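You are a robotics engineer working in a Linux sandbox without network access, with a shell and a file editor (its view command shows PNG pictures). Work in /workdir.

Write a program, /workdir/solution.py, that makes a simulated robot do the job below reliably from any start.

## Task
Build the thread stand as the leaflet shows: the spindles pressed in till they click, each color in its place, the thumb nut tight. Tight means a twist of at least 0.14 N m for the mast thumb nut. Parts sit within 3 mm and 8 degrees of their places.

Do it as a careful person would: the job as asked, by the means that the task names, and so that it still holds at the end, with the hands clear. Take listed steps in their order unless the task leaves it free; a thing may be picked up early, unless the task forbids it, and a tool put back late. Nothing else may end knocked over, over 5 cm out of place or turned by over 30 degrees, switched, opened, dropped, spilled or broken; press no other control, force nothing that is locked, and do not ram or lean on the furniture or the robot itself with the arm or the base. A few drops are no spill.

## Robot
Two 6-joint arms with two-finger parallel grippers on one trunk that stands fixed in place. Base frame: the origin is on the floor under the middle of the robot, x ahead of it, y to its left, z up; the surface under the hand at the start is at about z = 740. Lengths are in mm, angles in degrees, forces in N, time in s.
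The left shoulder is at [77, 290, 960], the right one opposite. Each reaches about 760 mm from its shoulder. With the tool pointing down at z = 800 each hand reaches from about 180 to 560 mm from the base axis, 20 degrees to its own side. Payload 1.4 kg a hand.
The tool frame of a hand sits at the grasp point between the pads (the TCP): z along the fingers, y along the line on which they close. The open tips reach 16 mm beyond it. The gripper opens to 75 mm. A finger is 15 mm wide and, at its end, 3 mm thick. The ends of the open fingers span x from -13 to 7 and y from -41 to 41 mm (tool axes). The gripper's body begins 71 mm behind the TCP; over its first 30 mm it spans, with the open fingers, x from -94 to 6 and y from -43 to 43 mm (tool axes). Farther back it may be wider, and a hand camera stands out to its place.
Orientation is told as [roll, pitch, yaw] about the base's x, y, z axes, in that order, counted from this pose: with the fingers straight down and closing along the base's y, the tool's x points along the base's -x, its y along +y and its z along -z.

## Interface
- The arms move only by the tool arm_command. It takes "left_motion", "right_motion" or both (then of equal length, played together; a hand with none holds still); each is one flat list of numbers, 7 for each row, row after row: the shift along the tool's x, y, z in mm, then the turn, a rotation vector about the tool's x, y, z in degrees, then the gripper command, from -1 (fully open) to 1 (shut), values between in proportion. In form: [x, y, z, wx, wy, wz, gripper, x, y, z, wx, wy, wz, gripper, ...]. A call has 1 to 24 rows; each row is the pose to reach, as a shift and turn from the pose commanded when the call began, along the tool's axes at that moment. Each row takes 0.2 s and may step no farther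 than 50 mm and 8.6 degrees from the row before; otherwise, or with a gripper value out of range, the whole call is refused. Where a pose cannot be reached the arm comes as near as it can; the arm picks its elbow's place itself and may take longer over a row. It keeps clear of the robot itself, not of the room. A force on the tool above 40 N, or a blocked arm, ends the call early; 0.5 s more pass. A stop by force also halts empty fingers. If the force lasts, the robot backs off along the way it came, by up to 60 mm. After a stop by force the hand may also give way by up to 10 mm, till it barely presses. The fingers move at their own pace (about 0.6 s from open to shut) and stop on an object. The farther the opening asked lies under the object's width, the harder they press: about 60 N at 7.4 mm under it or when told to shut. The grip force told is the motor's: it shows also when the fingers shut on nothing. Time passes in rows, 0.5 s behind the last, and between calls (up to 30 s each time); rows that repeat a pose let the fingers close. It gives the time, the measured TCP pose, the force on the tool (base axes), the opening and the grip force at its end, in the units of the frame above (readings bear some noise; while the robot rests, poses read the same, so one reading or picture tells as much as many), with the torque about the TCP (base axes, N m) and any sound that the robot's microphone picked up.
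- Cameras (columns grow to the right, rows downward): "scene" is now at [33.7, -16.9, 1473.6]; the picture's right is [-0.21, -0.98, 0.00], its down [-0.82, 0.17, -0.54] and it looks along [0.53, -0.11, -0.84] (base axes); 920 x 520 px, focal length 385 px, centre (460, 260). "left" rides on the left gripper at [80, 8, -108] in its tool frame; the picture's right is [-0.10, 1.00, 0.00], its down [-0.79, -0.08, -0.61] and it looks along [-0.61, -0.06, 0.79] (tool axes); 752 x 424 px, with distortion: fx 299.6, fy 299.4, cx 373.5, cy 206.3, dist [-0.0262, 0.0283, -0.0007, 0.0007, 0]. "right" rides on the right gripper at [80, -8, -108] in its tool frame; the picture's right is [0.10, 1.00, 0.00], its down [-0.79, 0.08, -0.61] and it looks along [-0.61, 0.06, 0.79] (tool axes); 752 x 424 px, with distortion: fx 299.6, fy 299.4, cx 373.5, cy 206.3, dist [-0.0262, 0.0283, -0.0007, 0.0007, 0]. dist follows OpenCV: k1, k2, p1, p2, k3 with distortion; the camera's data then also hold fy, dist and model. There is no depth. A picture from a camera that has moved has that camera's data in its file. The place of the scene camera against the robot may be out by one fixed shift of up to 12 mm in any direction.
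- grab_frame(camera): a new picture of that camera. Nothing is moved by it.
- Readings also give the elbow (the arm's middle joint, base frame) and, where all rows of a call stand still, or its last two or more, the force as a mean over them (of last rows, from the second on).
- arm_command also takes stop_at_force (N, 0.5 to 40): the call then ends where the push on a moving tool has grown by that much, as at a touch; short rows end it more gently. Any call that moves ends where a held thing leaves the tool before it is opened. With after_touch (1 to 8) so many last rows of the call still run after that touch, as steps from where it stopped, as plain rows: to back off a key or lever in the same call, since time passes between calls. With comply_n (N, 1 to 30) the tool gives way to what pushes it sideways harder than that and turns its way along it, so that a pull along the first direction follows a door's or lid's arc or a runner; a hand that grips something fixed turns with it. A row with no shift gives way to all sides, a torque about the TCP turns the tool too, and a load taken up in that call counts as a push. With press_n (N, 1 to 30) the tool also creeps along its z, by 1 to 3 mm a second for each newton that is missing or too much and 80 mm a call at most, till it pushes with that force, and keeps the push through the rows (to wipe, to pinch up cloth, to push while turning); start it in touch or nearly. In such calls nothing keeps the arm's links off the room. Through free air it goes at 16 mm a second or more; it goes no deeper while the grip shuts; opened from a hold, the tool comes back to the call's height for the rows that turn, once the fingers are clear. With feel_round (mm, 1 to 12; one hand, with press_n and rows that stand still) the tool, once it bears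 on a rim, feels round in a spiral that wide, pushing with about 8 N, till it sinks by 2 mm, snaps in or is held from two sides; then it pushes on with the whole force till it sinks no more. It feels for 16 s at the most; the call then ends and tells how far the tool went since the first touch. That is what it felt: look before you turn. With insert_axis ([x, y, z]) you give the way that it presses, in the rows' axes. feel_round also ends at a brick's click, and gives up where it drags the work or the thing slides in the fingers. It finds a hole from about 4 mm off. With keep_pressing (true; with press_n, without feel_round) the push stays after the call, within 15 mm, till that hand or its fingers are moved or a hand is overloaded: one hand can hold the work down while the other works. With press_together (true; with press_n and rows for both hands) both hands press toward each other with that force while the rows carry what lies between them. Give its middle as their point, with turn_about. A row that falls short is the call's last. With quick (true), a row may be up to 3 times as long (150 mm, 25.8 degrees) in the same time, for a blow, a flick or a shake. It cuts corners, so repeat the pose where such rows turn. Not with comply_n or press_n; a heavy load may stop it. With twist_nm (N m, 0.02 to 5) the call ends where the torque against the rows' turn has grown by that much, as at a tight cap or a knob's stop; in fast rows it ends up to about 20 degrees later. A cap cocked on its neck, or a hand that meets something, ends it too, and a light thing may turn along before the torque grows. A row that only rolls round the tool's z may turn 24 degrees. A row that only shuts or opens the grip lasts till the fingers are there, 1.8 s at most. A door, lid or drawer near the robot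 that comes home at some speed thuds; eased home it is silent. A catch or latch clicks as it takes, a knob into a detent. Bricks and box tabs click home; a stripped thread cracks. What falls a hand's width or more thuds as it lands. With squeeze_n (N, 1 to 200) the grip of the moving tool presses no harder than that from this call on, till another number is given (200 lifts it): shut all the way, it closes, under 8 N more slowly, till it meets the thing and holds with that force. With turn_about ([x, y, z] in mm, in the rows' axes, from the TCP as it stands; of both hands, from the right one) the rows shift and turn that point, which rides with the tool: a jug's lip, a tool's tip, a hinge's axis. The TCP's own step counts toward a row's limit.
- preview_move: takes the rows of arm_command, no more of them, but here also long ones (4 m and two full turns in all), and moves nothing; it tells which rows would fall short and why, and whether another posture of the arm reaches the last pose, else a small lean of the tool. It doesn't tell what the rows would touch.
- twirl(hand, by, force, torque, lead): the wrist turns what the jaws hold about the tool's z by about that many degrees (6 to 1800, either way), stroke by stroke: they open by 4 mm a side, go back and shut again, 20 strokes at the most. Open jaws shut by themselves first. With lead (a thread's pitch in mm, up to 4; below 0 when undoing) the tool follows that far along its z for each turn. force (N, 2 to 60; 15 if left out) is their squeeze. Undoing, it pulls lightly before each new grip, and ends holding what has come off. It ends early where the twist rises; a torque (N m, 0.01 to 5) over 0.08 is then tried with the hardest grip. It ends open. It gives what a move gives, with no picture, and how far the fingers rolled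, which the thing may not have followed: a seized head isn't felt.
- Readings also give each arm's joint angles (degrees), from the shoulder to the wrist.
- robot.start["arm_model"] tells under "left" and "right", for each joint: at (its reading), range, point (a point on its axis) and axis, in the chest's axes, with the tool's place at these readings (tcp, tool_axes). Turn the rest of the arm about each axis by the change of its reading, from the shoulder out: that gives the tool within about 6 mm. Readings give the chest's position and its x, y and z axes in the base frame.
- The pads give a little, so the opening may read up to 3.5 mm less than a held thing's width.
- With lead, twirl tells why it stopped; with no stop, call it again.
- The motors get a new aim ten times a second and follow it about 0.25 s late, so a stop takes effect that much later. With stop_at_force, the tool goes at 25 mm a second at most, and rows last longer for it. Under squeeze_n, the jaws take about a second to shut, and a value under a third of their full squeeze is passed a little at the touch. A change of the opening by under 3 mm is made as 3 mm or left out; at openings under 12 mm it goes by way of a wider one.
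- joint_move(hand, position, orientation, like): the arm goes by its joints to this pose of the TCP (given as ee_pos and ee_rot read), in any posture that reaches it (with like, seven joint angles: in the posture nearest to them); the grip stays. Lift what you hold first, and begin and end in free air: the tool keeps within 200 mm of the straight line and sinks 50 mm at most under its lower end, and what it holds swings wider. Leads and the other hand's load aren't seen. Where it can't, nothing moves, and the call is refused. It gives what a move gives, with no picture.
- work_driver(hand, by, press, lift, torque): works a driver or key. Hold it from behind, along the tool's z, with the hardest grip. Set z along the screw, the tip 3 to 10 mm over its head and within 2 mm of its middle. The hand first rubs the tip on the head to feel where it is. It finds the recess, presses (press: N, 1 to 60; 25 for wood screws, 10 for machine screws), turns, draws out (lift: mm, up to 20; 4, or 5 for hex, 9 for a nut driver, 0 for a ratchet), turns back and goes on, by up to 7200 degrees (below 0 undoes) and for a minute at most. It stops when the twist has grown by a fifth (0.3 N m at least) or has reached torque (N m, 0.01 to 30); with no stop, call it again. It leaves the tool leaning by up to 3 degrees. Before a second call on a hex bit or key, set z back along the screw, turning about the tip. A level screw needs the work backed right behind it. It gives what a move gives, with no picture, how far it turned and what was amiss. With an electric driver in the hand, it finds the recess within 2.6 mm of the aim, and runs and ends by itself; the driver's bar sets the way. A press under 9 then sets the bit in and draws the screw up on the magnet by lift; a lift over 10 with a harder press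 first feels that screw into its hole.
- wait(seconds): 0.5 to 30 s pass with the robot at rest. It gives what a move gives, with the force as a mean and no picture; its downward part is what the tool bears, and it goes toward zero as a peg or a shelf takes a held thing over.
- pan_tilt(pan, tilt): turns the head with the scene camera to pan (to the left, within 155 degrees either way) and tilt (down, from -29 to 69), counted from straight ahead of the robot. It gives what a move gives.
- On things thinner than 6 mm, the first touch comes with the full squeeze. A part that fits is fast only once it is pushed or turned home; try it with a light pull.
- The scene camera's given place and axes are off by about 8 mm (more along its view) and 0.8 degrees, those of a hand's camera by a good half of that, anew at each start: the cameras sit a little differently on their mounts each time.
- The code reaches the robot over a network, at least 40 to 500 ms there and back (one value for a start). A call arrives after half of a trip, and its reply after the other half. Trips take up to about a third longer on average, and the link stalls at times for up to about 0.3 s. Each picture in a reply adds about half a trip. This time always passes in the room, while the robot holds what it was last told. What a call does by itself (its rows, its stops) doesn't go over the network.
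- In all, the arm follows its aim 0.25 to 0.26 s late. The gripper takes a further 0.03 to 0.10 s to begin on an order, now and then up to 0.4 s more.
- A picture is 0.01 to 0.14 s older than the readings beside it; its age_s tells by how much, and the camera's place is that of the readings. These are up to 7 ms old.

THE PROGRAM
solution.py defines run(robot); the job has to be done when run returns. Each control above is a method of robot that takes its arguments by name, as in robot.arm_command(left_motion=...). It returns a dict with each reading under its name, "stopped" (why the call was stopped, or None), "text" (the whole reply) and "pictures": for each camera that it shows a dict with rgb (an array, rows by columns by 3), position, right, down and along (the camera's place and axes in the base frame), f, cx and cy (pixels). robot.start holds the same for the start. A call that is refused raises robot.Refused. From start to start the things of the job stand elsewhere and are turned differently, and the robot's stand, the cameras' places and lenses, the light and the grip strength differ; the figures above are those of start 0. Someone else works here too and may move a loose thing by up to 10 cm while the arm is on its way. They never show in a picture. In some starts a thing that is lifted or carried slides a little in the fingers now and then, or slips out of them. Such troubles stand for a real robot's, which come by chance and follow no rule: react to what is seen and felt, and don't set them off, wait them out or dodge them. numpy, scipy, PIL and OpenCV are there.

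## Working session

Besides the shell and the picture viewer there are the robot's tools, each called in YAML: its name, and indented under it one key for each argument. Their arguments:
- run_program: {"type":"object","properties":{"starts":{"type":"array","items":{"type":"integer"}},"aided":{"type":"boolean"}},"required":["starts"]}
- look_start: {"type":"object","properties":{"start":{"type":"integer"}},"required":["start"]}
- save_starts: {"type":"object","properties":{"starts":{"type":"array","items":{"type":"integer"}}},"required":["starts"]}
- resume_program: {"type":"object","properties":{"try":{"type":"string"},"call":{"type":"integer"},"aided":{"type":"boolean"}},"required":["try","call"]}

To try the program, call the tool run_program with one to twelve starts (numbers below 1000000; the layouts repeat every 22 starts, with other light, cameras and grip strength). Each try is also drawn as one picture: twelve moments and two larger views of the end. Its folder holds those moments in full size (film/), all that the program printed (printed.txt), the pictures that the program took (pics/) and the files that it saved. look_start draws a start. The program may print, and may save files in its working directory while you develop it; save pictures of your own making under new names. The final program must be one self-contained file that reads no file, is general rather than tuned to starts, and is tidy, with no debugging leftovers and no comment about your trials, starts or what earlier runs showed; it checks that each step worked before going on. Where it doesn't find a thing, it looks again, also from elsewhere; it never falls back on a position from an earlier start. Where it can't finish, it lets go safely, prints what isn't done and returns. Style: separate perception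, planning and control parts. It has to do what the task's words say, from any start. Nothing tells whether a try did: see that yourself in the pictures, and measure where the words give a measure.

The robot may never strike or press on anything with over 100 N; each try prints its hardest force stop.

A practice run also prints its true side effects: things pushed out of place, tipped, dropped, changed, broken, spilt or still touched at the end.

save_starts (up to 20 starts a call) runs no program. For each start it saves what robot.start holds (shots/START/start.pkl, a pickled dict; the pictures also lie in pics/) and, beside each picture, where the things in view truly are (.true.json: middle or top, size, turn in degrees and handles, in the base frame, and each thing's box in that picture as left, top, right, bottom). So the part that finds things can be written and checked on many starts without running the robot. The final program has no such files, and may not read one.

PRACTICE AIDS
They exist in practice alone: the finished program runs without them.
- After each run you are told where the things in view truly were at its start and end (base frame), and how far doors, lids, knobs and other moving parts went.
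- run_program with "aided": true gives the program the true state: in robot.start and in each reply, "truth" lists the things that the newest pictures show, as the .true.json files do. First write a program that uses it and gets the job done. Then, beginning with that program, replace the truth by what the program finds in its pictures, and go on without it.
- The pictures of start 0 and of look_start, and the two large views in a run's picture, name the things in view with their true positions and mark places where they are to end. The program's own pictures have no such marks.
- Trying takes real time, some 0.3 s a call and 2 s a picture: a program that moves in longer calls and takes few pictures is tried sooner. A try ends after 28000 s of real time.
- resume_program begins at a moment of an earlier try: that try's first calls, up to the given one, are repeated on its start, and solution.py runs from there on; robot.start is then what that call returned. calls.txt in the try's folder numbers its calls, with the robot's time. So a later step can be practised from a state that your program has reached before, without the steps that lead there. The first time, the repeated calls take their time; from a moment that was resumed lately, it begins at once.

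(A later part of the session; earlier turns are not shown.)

```bash
cd /workdir; cat src/e_calibration.py src/f_world.py src/g_planning.py
```

```text
import numpy as np
from scipy.linalg import block_diag
from a_geometry import *
from b_kinematics import *
from c_things import *
from d_fitting import *

# ======================================================================== perception: where a hand truly is


class Calibration:
    """Turns an arm's readings into its true pose in the world's frame.

    A Kalman filter over the arm's errors. Its last six states hold what is left over near the latest posture.
    """

    LOCAL_SPAN = 30.0

    def __init__(self, chain, robot_base, q):
        self.chain, self.robot_base = chain, robot_base
        self.posture, self.anchor, self.play = q, q, np.zeros(6)
        count = self.features(q).shape[-1]
        self.mean, self.covariance = np.zeros(count), np.eye(count)

    def follow(self, q):
        """Keeps track of the side of its backlash that each joint lies on."""
        self.play = np.clip(self.play + (q - self.posture) / 0.2, -1, 1)
        self.posture = q

    def features(self, q):
        """For each error of the arm, the twist that one standard deviation of it gives the tool."""
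        T, points, axes = self.chain.forward(q)
        p = place_of(T)[..., None, :]
        same = np.broadcast_to(np.eye(3), axes_of(T).shape)

        def shifts(directions):
            return np.concatenate([directions, 0 * directions], -1)

        def turns(about, through):
            return np.concatenate([np.radians(np.cross(about, p - through)), about], -1)

        joints = turns(axes, points)
        waves = [size * joints * wave(np.radians(rate * q))[..., None]
                 for rate, size in ((2, 0.6), (4, 0.2)) for wave in (np.sin, np.cos)]
        stretch = [3.0 * shifts(same) * (p - (450, 0, 880))[..., i, None] / 100 for i in range(3)]
        rows = [2.5 * joints, 15.0 * shifts(same), turns(same, points[..., :1, :]), *waves, *stretch,
                2.0 * shifts(np.swapaxes(axes_of(T), -1, -2)), 0.07 * joints * self.play[:, None],
                0.9 * shifts(same), 0.15 * turns(same, p)]
        rows = np.concatenate(rows, -2).reshape(*q.shape[:-1], -1, 2, 3) @ axes_of(self.robot_base).T
        return np.swapaxes(rows.reshape(*q.shape[:-1], -1, 6), -1, -2)

    def _kept(self, q):
        """For each state, how much of it still holds at this posture."""
        kept = np.ones((*q.shape[:-1], len(self.mean)))
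        kept[..., -6:] = np.exp(-norm(q - self.anchor) / self.LOCAL_SPAN)[..., None]
        return kept

    def error(self, q):
        return (self.features(q) @ (self.mean * self._kept(q))[..., None])[..., 0]

    def true_pose(self, reading):
        return nudged(self.robot_base @ reading, self.error(self.chain.nearest(reading)))

    def reading_for(self, T, rounds=3):
        """The reading at which the tool truly is at T."""
        to_robot = inverse(self.robot_base)
        reading = to_robot @ nudged(T, -self.error(self.posture))
        for _ in range(rounds):
            reading = to_robot @ nudged(T, -self.error(self.chain.nearest(reading)))
        return reading

    def spread(self):
        """Moves the filter on to the present posture, and gives the covariance of the tool's twist there."""
        kept = self._kept(self.posture) * np.r_[np.ones(len(self.mean) - 6), np.full(6, 0.97)]
        self.mean = self.mean * kept
        self.covariance = self.covariance * np.outer(kept, kept) + np.diag(1 - kept ** 2)
        self.anchor = self.posture
        features = self.features(self.posture)
        return features @ self.covariance @ features.T

    def learn(self, twist, evidence):
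        """Takes in a twist of the tool that was fitted with spread() as its prior and this evidence."""
        features = self.features(self.posture)
        prior = np.linalg.inv(features @ self.covariance @ features.T)
        gain = self.covariance @ features.T @ prior
        self.mean = self.mean + gain @ twist
        self.covariance = self.covariance - gain @ (np.linalg.inv(prior) - np.linalg.inv(prior + evidence)) @ gain.T


def find_camera_mount(view, side, opening):
    """Where the camera sits on the gripper, from the fingers in its picture; None if they don't show well."""
    view.camera = camera_mount(side)
    outline, tool, tcp = finger_outline(opening), np.eye(4), np.zeros(3)
    twists = [np.r_[axis_of(view.camera) * depth, 0, 0, 0] for depth in steps(15, 3)]
    start = best_starts(view, [(outline, tool)], twists, tcp, reach=30, stride=2)[0]
    fit = fit_shape([view], outline, tool, tcp, certainty(5, 0.4), start)
    return inverse(fit.T) @ view.camera if fit.support > 0.6 else None


class Anchor:
    """The board and the base, fitted in a picture whose camera may be off by a twist about the pivot with this spread."""

    def __init__(self, view, pivot, spread, world, others):
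        lever = np.radians(np.cross(Z, pivot - place_of(world.base)))
        slide = np.c_[np.eye(6)[:, :2], np.r_[lever, Z]]
        bodies = [(BOARD, np.eye(4), np.eye(6, 9)), (BASE, world.base, np.c_[np.eye(6), slide])]
        prior = block_diag(np.linalg.inv(spread), np.linalg.inv(world.base_covariance))
        shift, angle = np.sqrt(np.trace(spread[:3, :3]) / 3), np.sqrt(np.trace(spread[3:, 3:]) / 3)
        starts, blurs = [np.zeros(6)], (4, 3, 2, 1, 0.6)
        if shift > 2 or angle > 0.5:
            sight = axis_of(view.camera)
            twists = [np.r_[sight * depth + np.radians(roll) * np.cross(sight, pivot - view.eye), sight * roll]
                      for depth, roll in zip(*grid(steps(2 * shift, 8), steps(2 * angle, 2.5)))]
            reach = min(int(5 * shift + 12 * angle), 70)
            starts = best_starts(view, [body[:2] for body in bodies], twists, pivot, reach, 2 + reach // 40, others, 7)[:3]
            blurs = (6, *blurs)
        fit = max((fit_bodies([view], bodies, pivot, np.r_[start, 0, 0, 0], prior, others, blurs) for start in starts),
                  key=lambda fit: fit.support)
        self.holds = fit.count > 60 and fit.support > 0.3
        self.correction = inverse(fit.T)
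        self.base = nudged(world.base, np.r_[fit.values[6:8], 0, 0, 0, fit.values[8]])
        self.base_covariance = np.linalg.inv(fit.evidence + prior)[6:, 6:]
        self.base_is_missing = fit.counts[1] > 100 and fit.supports[1] < 0.25
        mixed = fit.evidence[:6, 6:]
        self.evidence = fit.evidence[:6, :6] - mixed @ np.linalg.solve(fit.evidence[6:, 6:] + prior[6:, 6:], mixed.T)
        self.fit = fit  # trace
import numpy as np
from a_geometry import *
from c_things import *

# ======================================================================== what is known of the room


class Mishap(Exception):
    """Something didn't go as planned."""


class Part:
    """One part of the kit. T is its pose, None while it is lost; doubt says within how many mm that is known."""

    def __init__(self, kind, T=None, doubt=12.0, colour=None):
        self.kind, self.shape, self.T, self.doubt, self.colour = kind, kind.shape, T, doubt, colour
        self.name = f"{colour} {kind.name}" if colour else kind.name
        self.seat = None
        self.views = []

    @property
    def middle(self):
        return apply(self.T, self.shape.middle)


class Place:
    """Where a part belongs: at an offset from the part that carries it, or from the base."""

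    def __init__(self, offset, host=None):
        self.offset, self.host = offset, host


class World:
    def __init__(self):
        self.base = np.eye(4)
        self.base_covariance = np.diag([0.3, 0.3, 0.1]) ** 2
        self.parts, self.arms, self.fixtures = [], [], []

    def move_base(self, base):
        self.base = base
        for part in self.parts:
            if part.seat is not None:
                part.T = base @ part.seat

    def base_was_touched(self):
        self.base_covariance = self.base_covariance + np.diag([1.5, 1.5, 0.7]) ** 2

    def pose_of(self, place):
        return (place.host.T if place.host else self.base) @ place.offset

    def placed(self, *without):
        return [part for part in self.parts if part.T is not None and part not in without]

    def occluders(self, *without):
        return [(part.shape, part.T) for part in self.placed(*without)]

    def stand(self):
        return [(BOARD, np.eye(4)), (BASE, self.base)]

    def grippers(self, *without):
        return [(gripper_shape(round(arm.opening)), arm.tool) for arm in self.arms if arm not in without]

    def supports(self):
        return [(TABLE_TOP, np.eye(4)), (BOARD, np.eye(4)), (BEARERS, np.eye(4))]

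    def obstacles(self, *without):
        """Shapes, their poses, and how much extra room to leave them."""
        return ([(BASE, self.base, 0.0), *self.fixtures]
                + [(part.shape, part.T, part.doubt) for part in self.placed(*without)]
                + [(arm.shape, arm.tool, 12.0) for arm in self.arms if arm not in without])
import copy
import numpy as np
from scipy.sparse.csgraph import dijkstra
from a_geometry import *
from c_things import *
from f_world import *

# ======================================================================== planning

BACK_OFF = 50.0
LIFT = 30.0
REGRIP_COST = 7.0
FOREARM_RADIUS = 55.0


def backed(tools, distance):
    """The tools drawn back and upward from what lies between their fingers."""
    closing = tools[..., :3, 1]
    upward = unit(Z - closing[..., 2:] * closing)
    return shifted(tools, distance * unit(upward - axis_of(tools)))


def opening_for(kind, grip):
    return float(min(2 * round(grip.width / 2 + kind.play), FULL_OPENING))


def forearm_gaps(arm, postures, obstacles):
    joints = apply(arm.calibration.robot_base, arm.chain.forward(postures)[1])
    points = np.concatenate([np.linspace(joints[:, 2], joints[:, 3], 8), joints[None, :, 4]])
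    return np.array([shape.distance(apply(inverse(T), points)).min(0) - FOREARM_RADIUS for shape, T, _ in obstacles])


def posture_costs(arm, world, tools, without, least_slack):
    q = arm.postures_for(tools)
    slack = arm.chain.slack(q)
    cost = (np.maximum(14 - slack, 0) / 7) ** 2 + ((q[:, 4] - 90) / 45) ** 2 + (q[:, 5] / 100) ** 2 + (q[:, 0] / 50) ** 4
    cost[slack < least_slack] = np.inf
    free = np.isfinite(cost)
    if free.any():
        cost[free] += np.where(forearm_gaps(arm, q[free], world.obstacles(arm, *without)).min(0) > 5, 0, np.inf)
    return cost


def crowding_costs(shape, poses, world, without, room=0.0):
    """What it costs for the shape to be at each of the poses; it may come close to the supports."""
    cost = np.zeros(len(poses))
    for other, where, doubt in [(*support, None) for support in world.supports()] + world.obstacles(*without):
        free = np.isfinite(cost)
        gaps = shape.gaps(poses[free], other, where, room + (1.0 if doubt is None else 10 + doubt)) - room
        if doubt is None:
            cost[free] += np.where(gaps > 0.2, 0, np.inf)
        else:
            cost[free] += np.where(gaps > 1 + doubt / 4, (np.maximum(10 + doubt - gaps, 0) / 7) ** 2, np.inf)
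    return cost


def holding_costs(arm, world, part, T, tools, openings, rise, least_slack):
    """What it costs for the arm to be at each tool pose by the part at T, to raise it, and to back off from it."""
    without = [part, *world.arms]
    stations = [tools, backed(tools, BACK_OFF), shifted(tools, rise * Z), backed(tools, 20), shifted(tools, rise / 2 * Z)]
    cost = np.zeros(len(tools))
    for station in stations[:3]:
        free = np.isfinite(cost)
        if free.any():
            cost[free] = np.maximum(cost[free], posture_costs(arm, world, station[free], without, least_slack))
    for opening in np.unique(openings):
        hand = hand_shape(arm.side, opening)
        chosen = np.flatnonzero(np.isfinite(cost) & (openings == opening))
        crowding = np.zeros(len(chosen))
        for i, station in enumerate(stations):
            free = np.isfinite(crowding)
            poses = station[chosen[free]]
            here = crowding_costs(hand, poses, world, without)
            if i in (0, 1, 3):
                here[hand.gaps(poses, part.shape, T, 1.0) < 0.2] = np.inf
            crowding[free] = np.maximum(crowding[free], here)
        cost[chosen] += crowding
    return cost


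class Access:
    """For each of a part's grips, what it costs an arm to take the part at T, or to leave it there, and the tool's pose."""

    def __init__(self, arm, world, part, T, taking, wanted=True, rise=LIFT, least_slack=1.5):
        kind = part.kind
        tools = T @ kind.turns @ np.array([grip.closing if taking else grip.holding for grip in kind.grips])[:, None]
        openings = np.broadcast_to([[opening_for(kind, grip)] for grip in kind.grips], tools.shape[:2])
        outward = unit((place_of(T) - arm.shoulder) * (1, 1, 0))
        tried = (axis_of(tools)[..., 2] < 0.2) & (tools[..., :3, 0] @ unit(outward + Z) < 0.3) & np.c_[wanted]
        costs = np.full(tried.shape, np.inf)
        costs[tried] = holding_costs(arm, world, part, T, tools[tried], openings[tried], rise, least_slack)
        self.arm, self.T, self.costs = arm, T, costs.min(1)
        self.usable = np.isfinite(self.costs)
        self.tools = tools[np.arange(len(tools)), costs.argmin(1)]


class Transfer:
    """Picking a part up and putting it down, with one arm and one grip."""

    def __init__(self, part, pick, place, final, shunned=()):
        costs = pick.costs + place.costs + [grip.cost + 3 * shunned.count(grip) for grip in part.kind.grips]
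        best = costs.argmin()
        self.arm, self.grip, self.cost, self.final = pick.arm, part.kind.grips[best], costs[best], final
        self.tool_on_part, self.goal = inverse(pick.T) @ pick.tools[best], place.T


def free_spots(world, part, arm):
    """Places on a level support, handy for the arm, that have room for the part and the hand."""
    xs, ys = grid(range(300, 521, 20), range(-400, 401, 20))
    points = apply(arm.calibration.robot_base, np.c_[xs, ys, 0 * xs])
    points[:, 2] = [support_level(point) for point in points]
    room = np.abs(Shape().block(BOARD_X, BOARD_Y, (-999, 999)).distance(points)) + 25
    for shape, T, doubt in [(BEARERS, np.eye(4), 0), (RACK, np.eye(4), 0), *world.obstacles(part, *world.arms)]:
        room = np.minimum(room, shape.distance(apply(inverse(T), points + 12 * Z)) - doubt)
    reach = norm((points - arm.shoulder)[:, :2])
    costs = (np.maximum(part.shape.radius + 70 - room, 0) / 15) ** 2 + ((reach - 400) / 50) ** 2
    costs += norm(points - part.middle) / 200
    spots = []
    for point in points[np.argsort(costs)]:
        if len(spots) < 3 and all(norm(point - spot) > 110 for spot in spots):
            spots.append(point)
    return spots


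def plan_staging(world, part, places, shunned=(), limit=np.inf):
    """The best transfer to a free spot, given the accesses to the goal; None unless all in all it costs under limit."""
    kind, best = part.kind, None
    handy = np.array([grip.cost < 1 for grip in kind.grips])
    picks = [Access(arm, world, part, part.T, True) for arm in world.arms]
    for tilt, last_tilt in kind.rests.items():
        azimuths = [0] if tilt == 0 and kind.round else range(0, 360, 30)
        for pick in (pick for pick in picks if pick.usable.any()):
            for spot in free_spots(world, part, pick.arm)[:3 if len(azimuths) == 1 else 2]:
                for azimuth in azimuths:
                    rest, lying = kind.resting(spot, tilt, azimuth), kind.resting(spot, last_tilt, azimuth)
                    first = Transfer(part, pick, Access(pick.arm, world, part, rest, False, pick.usable), False, shunned)
                    if first.cost + REGRIP_COST >= limit:
                        continue
                    again = [Access(arm, world, part, lying, True, kind.sound) for arm in world.arms]
                    onward = [Transfer(part, *pair, True).cost for pair in zip(again, places)]
                    onward += [3 * REGRIP_COST + access.costs[handy].min() for access in again] + [9 * REGRIP_COST]
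                    if first.cost + REGRIP_COST + min(onward) < limit:
                        best, limit = first, first.cost + REGRIP_COST + min(onward)
        if best and limit < 9 * REGRIP_COST:
            break
    return best


def plan_transfer(world, part, goal, rise, shunned=()):
    """The first transfer on the cheapest way to bring the part to its goal, or None."""
    places = [Access(arm, world, part, goal, False, part.kind.sound, rise, 4.0) for arm in world.arms]
    direct = min((Transfer(part, Access(place.arm, world, part, part.T, True, place.usable), place, True, shunned)
                  for place in places), key=lambda transfer: transfer.cost)
    is_good = direct.cost < (1.5 if part.kind.round else 4) * REGRIP_COST
    staging = None if is_good else plan_staging(world, part, places, shunned, direct.cost)
    return staging or (direct if np.isfinite(direct.cost) else None)


def stays_handy(world, part, stand):
    """Whether a hand could still take the part well with all of the stand (shapes and poses) built."""
    later = copy.copy(world)
    later.fixtures = world.fixtures + [(shape, T, 1.0) for shape, T in stand]
    later.parts = [other for other in world.parts if other.kind is part.kind]
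    return any(Access(arm, later, part, part.T, True, part.kind.sound).costs.min() < 4 for arm in world.arms)


def plan_placing(arm, world, goal, rise):
    """The best of the goal's like poses for the part as it now lies in the hand, or None."""
    part = arm.held
    goals = goal @ part.kind.turns
    openings = np.full(len(goals), arm.release_opening)
    costs = holding_costs(arm, world, part, goal, goals @ inverse(arm.in_hand), openings, rise, 1.5)
    return goals[costs.argmin()] if np.isfinite(costs.min()) else None


def plan_lookout(arm, world, target, subjects=(), sights=(), elevation=55.0, distance=200.0):
    """The cost of a tool pose from which the camera sees the target well, from another side than sights; and that pose."""
    azimuths, tilts, dips, distances = grid(bearing(target - arm.shoulder) + steps(75, 15), range(0, 76, 15), (12, 24),
                                            (180, 225, 290, 360))
    tools = tool_pose(np.zeros(3), azimuths, tilts)
    cameras = tools @ arm.mount
    lines = (axes_of(cameras) @ turn_about(X, dips))[..., 2]
    eyes = target - distances[:, None] * lines
    tools = shifted(tools, eyes - place_of(cameras))
    costs = posture_costs(arm, world, tools, (), 4.0) + np.abs(distances - distance) / 50
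    costs += ((90 - angle_between(lines, -Z) - elevation) / 25) ** 2
    for sight in sights:
        costs += (np.maximum(65 - angle_between(lines, sight), 0) / 12) ** 2
    for probe in target + 8 * np.r_[np.eye(3), -np.eye(3)[:2]]:
        hidden = [shape.hides(apply(inverse(T), probe), apply(inverse(T), eyes))
                  for shape, T in world.occluders(*subjects) + world.grippers(arm)]
        costs += 1.5 * np.any(hidden, 0)
    free = np.isfinite(costs)
    costs[free] += crowding_costs(arm.shape, tools[free], world, [arm], room=12.0)
    return costs.min(), tools[costs.argmin()]


def plan_route(arm, world, goal, room=20.0):
    """Postures that lead the arm, and what it holds, to the goal posture clear of everything; or None."""
    start = arm.posture
    bodies = [(arm.shape, np.eye(4))] + ([(arm.held.shape, arm.in_hand)] if arm.held else [])
    obstacles = [(*support, 0.0) for support in world.supports()] + world.obstacles(arm, arm.held)

    def gaps(postures):
        tools = arm.tools_at(postures)
        return np.r_[[shape.gaps(tools @ offset, other, where, room + doubt) - doubt
                      for shape, offset in bodies for other, where, doubt in obstacles],
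                     forearm_gaps(arm, postures, obstacles)]

    end_gaps, end_tools = gaps(np.array([start, goal])), arm.tools_at(np.array([start, goal]))

    def is_clear(postures):
        apart = np.maximum(norm(place_of(arm.tools_at(postures))[:, None] - place_of(end_tools)) - 15, 0)
        needed = np.minimum((end_gaps[:, None] - 1.5 + 0.2 * apart).min(-1), room - 0.1)
        return (gaps(postures) >= needed).all(0)

    def is_open(a, b):
        return is_clear(np.linspace(a, b, int(np.abs(b - a).max() / 2) + 3)).all()

    if is_open(start, goal):
        return [start, goal]
    ends = [shifted(T, up * Z + back * unit((arm.shoulder - place_of(T)) * (1, 1, 0)))
            for T in end_tools for up, back in ((40, 0), (90, 30), (150, 80), (30, 70), (90, 140), (220, 140))]
    random = np.random.default_rng(0)
    scattered = np.linspace(start, goal, 40) + random.normal(size=(40, 6)) * (12, 18, 18, 20, 15, 25) - (0, 15, 0, 0, 0, 0)
    nodes = np.r_[arm.postures_for(np.array(ends)), scattered]
    nodes = nodes[arm.chain.slack(nodes) > 1]
    nodes = np.r_[[start, goal], nodes[is_clear(nodes)]]
    lengths = norm((nodes[:, None] - nodes) * (1, 1, 0.8, 0.5, 0.5, 0.3)) + 8
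    checked = set()
    for _ in range(120):
        distances, before = dijkstra(lengths, directed=False, indices=1, return_predecessors=True)
        if not np.isfinite(distances[0]):
            break
        route = [0]
        while route[-1] != 1:
            route.append(before[route[-1]])
        blocked = next((leg for leg in zip(route, route[1:]) if leg not in checked and not is_open(*nodes[list(leg)])), None)
        if blocked is None:
            return list(nodes[route])
        checked.update(zip(route, route[1:route.index(blocked[1])]))
        lengths[blocked] = lengths[blocked[::-1]] = 0
    return None
```

```bash
cd /workdir; cat src/h_control.py src/i_sight.py src/j_handling.py
```

```text
import numpy as np
from scipy.spatial.transform import Rotation
from a_geometry import *
from b_kinematics import *
from c_things import *
from d_fitting import *
from e_calibration import *
from f_world import *

# ======================================================================== control: the arms


class Link:
    """The robot's controls, its latest readings, and what its microphone picked up."""

    def __init__(self, robot):
        self.robot, self.readings, self.arms, self.heard = robot, robot.start, [], []

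    def call(self, name, **arguments):
        try:
            reply = getattr(self.robot, name)(**arguments)
        except self.robot.Refused as refusal:
            raise Mishap(f"{name} was refused: {refusal}")
        self.heard += [line for line in reply["text"].splitlines() if line.startswith("heard")]
        if "left_ee_pos" in reply:
            self.readings = reply
            for arm in self.arms:
                arm.update()
        return reply

    def view(self, camera):
        return View(self.call("grab_frame", camera=camera)["pictures"][camera])


class Arm:
    """One arm with its gripper and camera. Poses are true poses in the world's frame, but for the reading and the aim."""

    STIFFNESS = np.array([80, 80, 80, 10, 10, 10.0])  # of the joints, in N m per radian

    def __init__(self, link, name):
        self.link, self.name = link, name
        self.side = 1 if name == "left" else -1
        self.chain, self.mount = Chain(self.side), camera_mount(self.side)
        self.held, self.in_hand, self.release_opening = None, None, FULL_OPENING
        self.aim, self.grip = self._reading(), -1.0
        self.calibration = Calibration(self.chain, np.eye(4), self.chain.solve(self.aim))
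        self.update()
        link.arms.append(self)

    def read(self, key):
        return np.array(self.link.readings[f"{self.name}_{key}"], float)

    def _reading(self):
        return pose(Rotation.from_euler("xyz", self.read("ee_rot"), degrees=True).as_matrix() @ DOWN, self.read("ee_pos"))

    def update(self):
        self.reading, self.opening = self._reading(), float(self.read("grip_width"))
        self.posture = self.chain.nearest(self.reading)
        self.calibration.follow(self.posture)
        self.tool = self.calibration.true_pose(self.reading)
        if self.held:
            self.held.T = self.tool @ self.in_hand

    @property
    def shape(self):
        return hand_shape(self.side, round(self.opening))

    @property
    def shoulder(self):
        return apply(self.calibration.robot_base, self.chain.points[0])

    def postures_for(self, tools):
        return self.chain.solve(self.calibration.reading_for(tools, rounds=2))

    def tools_at(self, postures):
        return nudged(self.calibration.robot_base @ self.chain.forward(postures)[0], self.calibration.error(postures))

    def view(self):
        """A picture from the hand's camera, with the gripper masked out."""
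        view = self.link.view(self.name)
        view.camera = self.tool @ self.mount
        view.blocked |= view.silhouette(gripper_shape(round(self.opening)), self.tool, grow=3)
        return view

    def play(self, aims, **options):
        """Sends the arm through these aims, one row each. Gives the reason if it was stopped on the way."""
        aims = self.chain.forward(self.chain.nearest(np.asarray(aims)))[0]
        for first in range(0, len(aims), 24):
            rows = inverse(self.aim) @ aims[first:first + 24]
            rows = np.c_[place_of(rows), turn_of(axes_of(rows)), np.full(len(rows), self.grip)]
            stopped = self.link.call("arm_command", **{self.name + "_motion": rows.ravel().tolist()}, **options)["stopped"]
            if stopped:
                self.jump(self.reading)
                return stopped
            self.aim = aims[first:first + 24][-1]
        return None

    def must_play(self, aims):
        stopped = self.play(aims)
        if stopped:
            raise Mishap(f"the {self.name} arm was stopped: {stopped}")

    def jump(self, reading):
        """Goes by the joints to a reading, which also makes the commanded pose known exactly."""
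        q = self.chain.nearest(reading)
        reading = self.chain.forward(q)[0]
        angles = Rotation.from_matrix(axes_of(reading) @ DOWN).as_euler("xyz", degrees=True)
        reply = self.link.call("joint_move", hand=self.name, position=place_of(reading).tolist(),
                               orientation=angles.tolist(), like=[q[0], q[1], 0.0, *q[2:]])
        self.aim = self.reading if reply["stopped"] else reading

    def follow(self, route):
        """Goes through the postures after the first, straight in the joints."""
        start = self.chain.nearest(self.aim)
        for end in route[1:]:
            way = self.chain.forward(np.linspace(start, end, 21))[0]
            moves = difference(way[1:], way[:-1])
            length = 20 * max(norm(moves[:, :3]).max() / 40, norm(moves[:, 3:]).max() / 7.5)
            pieces = int(length / 14) + 1
            shares = np.concatenate([(piece + eased(length / pieces)) / pieces for piece in range(pieces)])
            for postures in np.split(start + np.outer(shares, end - start), pieces):
                self.must_play(self.chain.forward(postures)[0])
            start = end

    def nudge(self, twist, pace=8.0):
        """Moves the aim by a twist in the robot's axes, in rows of pace mm at most."""
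        shares = eased(max(norm(twist[:3]), 4 * norm(twist[3:])) / pace)
        self.must_play(nudged(self.aim, np.outer(shares, twist)))

    def glide(self, T, pace=8.0):
        self.nudge(difference(self.calibration.reading_for(T), self.aim), pace)

    def relax(self):
        """Takes the push off what the hand touches."""
        self.nudge(difference(self.reading, self.aim), pace=5.0)

    @property
    def lead(self):
        """The pose that fine moves go by: that of the held part, else that of the tool."""
        return self.held.T if self.held else self.tool

    def correct(self, twist, pace=3.0):
        """Moves the aim by as much as should give the lead this twist."""
        target = moved(self.tool, twist, place_of(self.lead))
        self.nudge(difference(self.calibration.reading_for(target), self.reading), pace)

    def shift(self, by, pace=8.0):
        self.correct(np.r_[by, 0, 0, 0], pace)

    def settle(self, T, across=0.6, along=2.0, tries=6):
        """Corrects the aim till the lead is at T."""
        for _ in range(tries):
            miss = difference(T, self.lead)
            if norm(miss[:2]) < across and abs(miss[2]) < along and norm(miss[3:]) < 0.8:
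                break
            self.correct(miss * (0.8, 0.8, 0.6, 0.7, 0.7, 0.7))

    def loaded(self, aims, forces):
        """The aims at which the soft joints push with these forces while the tool stays where the given aims have it."""
        q = self.chain.nearest(aims)
        T, points, axes = self.chain.forward(q)
        levers = np.cross(axes, place_of(T)[..., None, :] - points) / 1000
        torques = (levers * (forces @ axes_of(self.calibration.robot_base))[..., None, :]).sum(-1)
        return self.chain.forward(q + np.degrees(torques / self.STIFFNESS))[0]

    @property
    def push(self):
        """The force with which the joints push the tool, by how far it trails its aim."""
        _, points, axes = self.chain.forward(self.posture)
        levers = np.cross(axes, place_of(self.reading) - points) / 1000
        compliance = levers.T @ (levers / self.STIFFNESS[:, None]) * 1000
        return axes_of(self.calibration.robot_base) @ np.linalg.solve(compliance, place_of(self.aim) - place_of(self.reading))

    def open_to(self, opening):
        self.grip = float(np.clip(1 - 2 * opening / FULL_OPENING, -1, 1))
        self.play([self.aim])

    def close(self, force):
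        self.grip = 1.0
        self.play([self.aim] * 2, squeeze_n=force)
import numpy as np
from a_geometry import *
from c_things import *
from d_fitting import *
from e_calibration import *
from f_world import *
from tracing import trace

# ======================================================================== perception: the parts in the hands' cameras

FOUND = 0.35  # the least share of a part's edges that must show where they should


def look(world, arm):
    """A picture from the arm's camera, placed by the board and the base; it also improves the arm's calibration."""
    spread = arm.calibration.spread()
    view = arm.view()
    view.occluders = world.grippers(arm)
    anchor = Anchor(view, place_of(arm.tool), spread, world, world.occluders())
    if anchor.holds:
        arm.calibration.learn(difference(anchor.correction @ arm.tool, arm.tool), anchor.evidence)
        arm.update()
        view.camera = arm.tool @ arm.mount
        world.move_base(anchor.base)
        world.base_covariance = anchor.base_covariance
    view.anchored = anchor.holds
    trace("look", arm, view, anchor)
    return view


def refit(world, part, views, pivot, prior, reach, twists=(np.zeros(6),)):
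    """The best fit of the part near its known pose; the first view is searched that many mm round."""
    others = world.occluders(part) + world.stand()
    pixels = int(reach * views[0].scale(pivot))
    starts = [np.zeros(6)]
    if pixels:
        starts += best_starts(views[0], [(part.shape, part.T)], twists, pivot, pixels, 1 + pixels // 20, others)[:2]
    fits = [fit_shape(views, part.shape, part.T, pivot, prior, start, others, (4, 2, 1.2, 0.8, 0.6), 2.0) for start in starts]
    fit = max(fits, key=lambda fit: fit.support - 0.003 * fit.values @ prior @ fit.values)
    trace("refit", part, views, fit)
    return fit if fit.support > FOUND and fit.count > 15 else None


def refit_lying(world, part, view):
    """Corrects the pose of a loose part by a new view and the earlier ones. Tells whether it is still there."""
    is_level = angle_between(axis_of(part.T), Z) < 3
    prior = certainty((part.doubt + 3, part.doubt + 3, 1.5), (0.7, 0.7, 2) if is_level else 4)
    fit = refit(world, part, [view], part.middle, prior, part.doubt + 8)
    if fit and part.views and norm(fit.values[:3]) < 4:
        fit = refit(world, part, [view, *part.views], part.middle, prior, 0)
    else:
        part.views = []
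    if fit:
        part.T, part.doubt, part.views = fit.T, 2.0, [view, *part.views[:2]]
    return fit is not None


def refit_held(world, arm, views):
    """Corrects how the part lies in the hand. Tells whether it was seen there."""
    axes = axes_of(arm.tool)
    twists = [np.r_[0, 0, 0, axes[:, 1] * angle] for angle in steps(16, 4)]
    fit = refit(world, arm.held, views, place_of(arm.tool), certainty((2, 1, 2), (2.5, 4, 2.5), axes), 8, twists)
    if fit:
        arm.in_hand = inverse(arm.tool) @ fit.T
        arm.update()
    return fit is not None


def refit_seated(world, part, views):
    """Corrects how a part that sits on the stand leans. Tells whether it was seen there."""
    fit = refit(world, part, views, place_of(part.T), certainty(0.4, 1.0), 0)
    if fit:
        part.T, part.seat = fit.T, inverse(world.base) @ fit.T
    return fit is not None
import numpy as np
from a_geometry import *
from c_things import *
from f_world import *
from g_planning import *
from h_control import *
from i_sight import *
from tracing import trace

# ======================================================================== control: handling the parts

HOVER = 7.0


def parking_reading(arm):
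    return tool_pose((220, 430 * arm.side, 1010), 25 * arm.side)


def travel(world, arm, T):
    route = plan_route(arm, world, arm.postures_for(T))
    if route is None:
        raise Mishap(f"the {arm.name} arm has no free way")
    arm.follow(route)


def park(world, arm):
    if norm(place_of(arm.reading) - place_of(parking_reading(arm))) > 20:
        travel(world, arm, arm.calibration.true_pose(parking_reading(arm)))


def other_arm(world, arm):
    return next(other for other in world.arms if other is not arm)


def post_lookout(world, arms, target, **wishes):
    """Sends the arm that is best placed for it to look at the target. Gives that arm, or None."""
    plans = [(*plan_lookout(arm, world, target, **wishes), arm) for arm in arms]
    cost, tool, arm = min(plans, key=lambda plan: plan[0])
    if not np.isfinite(cost):
        return None
    travel(world, arm, tool)
    trace("lookout", arm, cost)
    return arm


def take(world, part, transfer):
    """Grips the part as planned and lifts it."""
    arm, grip, planned = transfer.arm, transfer.grip, part.middle
    park(world, other_arm(world, arm))
    arm.release_opening = opening_for(part.kind, grip)
    arm.open_to(arm.release_opening)
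    travel(world, arm, backed(part.T @ transfer.tool_on_part, BACK_OFF))
    for distance in (18, 3):
        if not refit_lying(world, part, look(world, arm)):
            part.T = None
            arm.glide(backed(arm.tool, 30))
            raise Mishap(f"the {part.name} isn't where it was")
        if norm(part.middle - planned) > 8:
            arm.glide(backed(arm.tool, 30))
            raise Mishap(f"the {part.name} has moved")
        arm.glide(backed(part.T @ transfer.tool_on_part, distance), pace=5.0)
    tool = part.T @ transfer.tool_on_part
    arm.settle(tool, across=1.0, along=1.2)
    arm.close(part.kind.squeeze)
    trace("closed", arm, part, tool)
    if not -4.5 < arm.opening - grip.width < 5 or arm.opening < grip.width / 4:
        part.doubt, part.views = 8.0, []
        arm.open_to(arm.release_opening)
        arm.glide(backed(tool, BACK_OFF))
        raise Mishap(f"the fingers missed the {part.name}")
    off = difference(inverse(arm.tool) @ tool, np.eye(4)) * (1, 0, 1, 0, 1, 0)
    arm.held, arm.in_hand = part, nudged(np.eye(4), off) @ inverse(grip.holding)
    part.seat, part.views = None, []
    arm.update()
    arm.shift(LIFT * Z, pace=5.0)
    if not refit_held(world, arm, [look(world, arm)]):
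        trace("note", "not seen in hand")


def let_go(arm):
    """Opens the fingers round what they hold, and backs off."""
    arm.relax()
    arm.held = None
    arm.open_to(arm.release_opening)
    arm.glide(backed(arm.tool, BACK_OFF), pace=6.0)


def height_over(goal, T):
    return (place_of(T) - place_of(goal)) @ axis_of(goal)


def raised(goal, height):
    return shifted(goal, height * axis_of(goal))


def carry_over(world, arm, goal, rise):
    """Brings the held part to rise mm over the goal, turned as suits the arm."""
    goal = plan_placing(arm, world, goal, rise)
    if goal is None:
        raise Mishap(f"the {arm.held.name} lies badly in the hand")
    travel(world, arm, raised(goal, rise) @ inverse(arm.in_hand))


def set_down(world, arm, goal):
    """Puts the held part down on a level support."""
    part = arm.held
    goal = plan_placing(arm, world, goal, LIFT)
    if goal is None:
        raise Mishap(f"the {part.name} lies badly in the hand")
    travel(world, arm, shifted(goal, LIFT * Z) @ inverse(arm.in_hand))
    refit_held(world, arm, [look(world, arm)])
    goal = part.kind.like(goal, part.T)
    arm.glide(shifted(goal, HOVER * Z) @ inverse(arm.in_hand), pace=5.0)
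    arm.settle(shifted(goal, 5 * Z), across=2.0)
    arm.shift(-9 * Z, pace=2.0)
    let_go(arm)
    part.doubt = 8.0


def line_up(world, arm, place):
    """Sets the held part right over its place, as both hands' cameras see it. Gives the pose that it is to go down to."""
    part, entry = arm.held, ENTRY[arm.held.kind]
    goal = world.pose_of(place)
    carry_over(world, arm, goal, entry + HOVER + 10)
    foot = apply(goal, (entry + part.shape.bounds[0][2] + HOVER) * Z)
    helper = post_lookout(world, [other_arm(world, arm)], foot, subjects=[part, place.host], elevation=35.0, distance=180.0,
                          sights=[foot - place_of(arm.tool @ arm.mount)])
    for attempt in range(4):
        views = [look(world, each) for each in (arm, helper) if each]
        if place.host:
            refit_seated(world, place.host, views)
        if not refit_held(world, arm, views):
            raise Mishap(f"the {part.name} doesn't show in the hand")
        goal = part.kind.like(world.pose_of(place), part.T)
        miss = difference(raised(goal, entry + HOVER), part.T)
        trace("line_up", arm, part, miss)
        if attempt and norm(miss[:2]) < 1.2 and abs(miss[2]) < 4 and norm(miss[3:]) < 1.5:
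            break
        arm.correct(miss)
        arm.settle(raised(goal, entry + HOVER))
    return goal


def steer_down(arm, goal, height):
    """Leads the held part down the goal's axis in short steps. Tells whether it got to the height."""
    while height_over(goal, arm.lead) > height:
        if arm.push @ -Z > 3.0:
            return False
        miss = difference(raised(goal, height_over(goal, arm.lead)), arm.lead)
        arm.correct((miss * (0.6, 0.6, 0, 0.3, 0.3, 0.3)).clip(-1, 1) - np.r_[2.5 * axis_of(goal), 0, 0, 0], pace=1.5)
        trace("steer", arm, goal)
    return True


def rub(arm, goal, sideways, twist=0.0, down=3.0):
    """Presses the held part down lightly, pushing it round in a growing circle and turning it to and fro."""
    angles = 45.0 * np.arange(1, 25)
    size = np.minimum(np.linspace(0.5, 1.2, 24), np.linspace(6, 0, 24)).clip(max=1)
    start = nudged(arm.reading, np.r_[place_of(arm.aim - arm.reading) * (0.5, 0.5, 0), 0, 0, 0])
    axis = axis_of(goal) @ axes_of(arm.calibration.robot_base)
    pivot = apply(arm.reading, place_of(arm.in_hand))
    turned = pivoted(start, turn_about(axis, twist * size * np.sin(np.radians(angles * 2 / 3))), pivot)
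    arm.must_play(arm.loaded(turned, sideways * size[:, None] * heading(angles) - down * axis_of(goal)))
    trace("rub", arm, goal)


def insert(world, arm, goal, depth, sideways=3.0):
    """Leads the held part onto its place till it is depth mm past its entry."""
    wanted = ENTRY[arm.held.kind] - depth
    if not steer_down(arm, goal, wanted):
        world.base_was_touched()
        rub(arm, goal, sideways)
        if height_over(goal, arm.lead) > wanted + 1:
            arm.relax()
            arm.shift((HOVER + 3) * axis_of(goal), pace=3.0)
            return False
    return True


def slide_home(arm, goal, twist=0.0):
    """Lowers a part that has entered till it sits. Tells whether it does."""
    arm.shift(-(height_over(goal, arm.lead) + 4) * axis_of(goal), pace=4.0)
    trace("slid", arm, goal)
    for down in (3.0, 5.0, 8.0):
        if height_over(goal, arm.lead) < 1.5:
            break
        rub(arm, goal, 2.0, twist, down)
    return height_over(goal, arm.lead) < 3.0


def press_home(arm, goal, force):
    """Pushes the held part down its axis with a force that grows to this, and eases off again."""
    shares = np.r_[eased(7), 1, 1, 1, 1 - eased(4)]
    stopped = arm.play(arm.loaded(arm.reading, -np.outer(np.maximum(shares * force, 3), axis_of(goal))))
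    trace("pressed", arm, goal, stopped)
```

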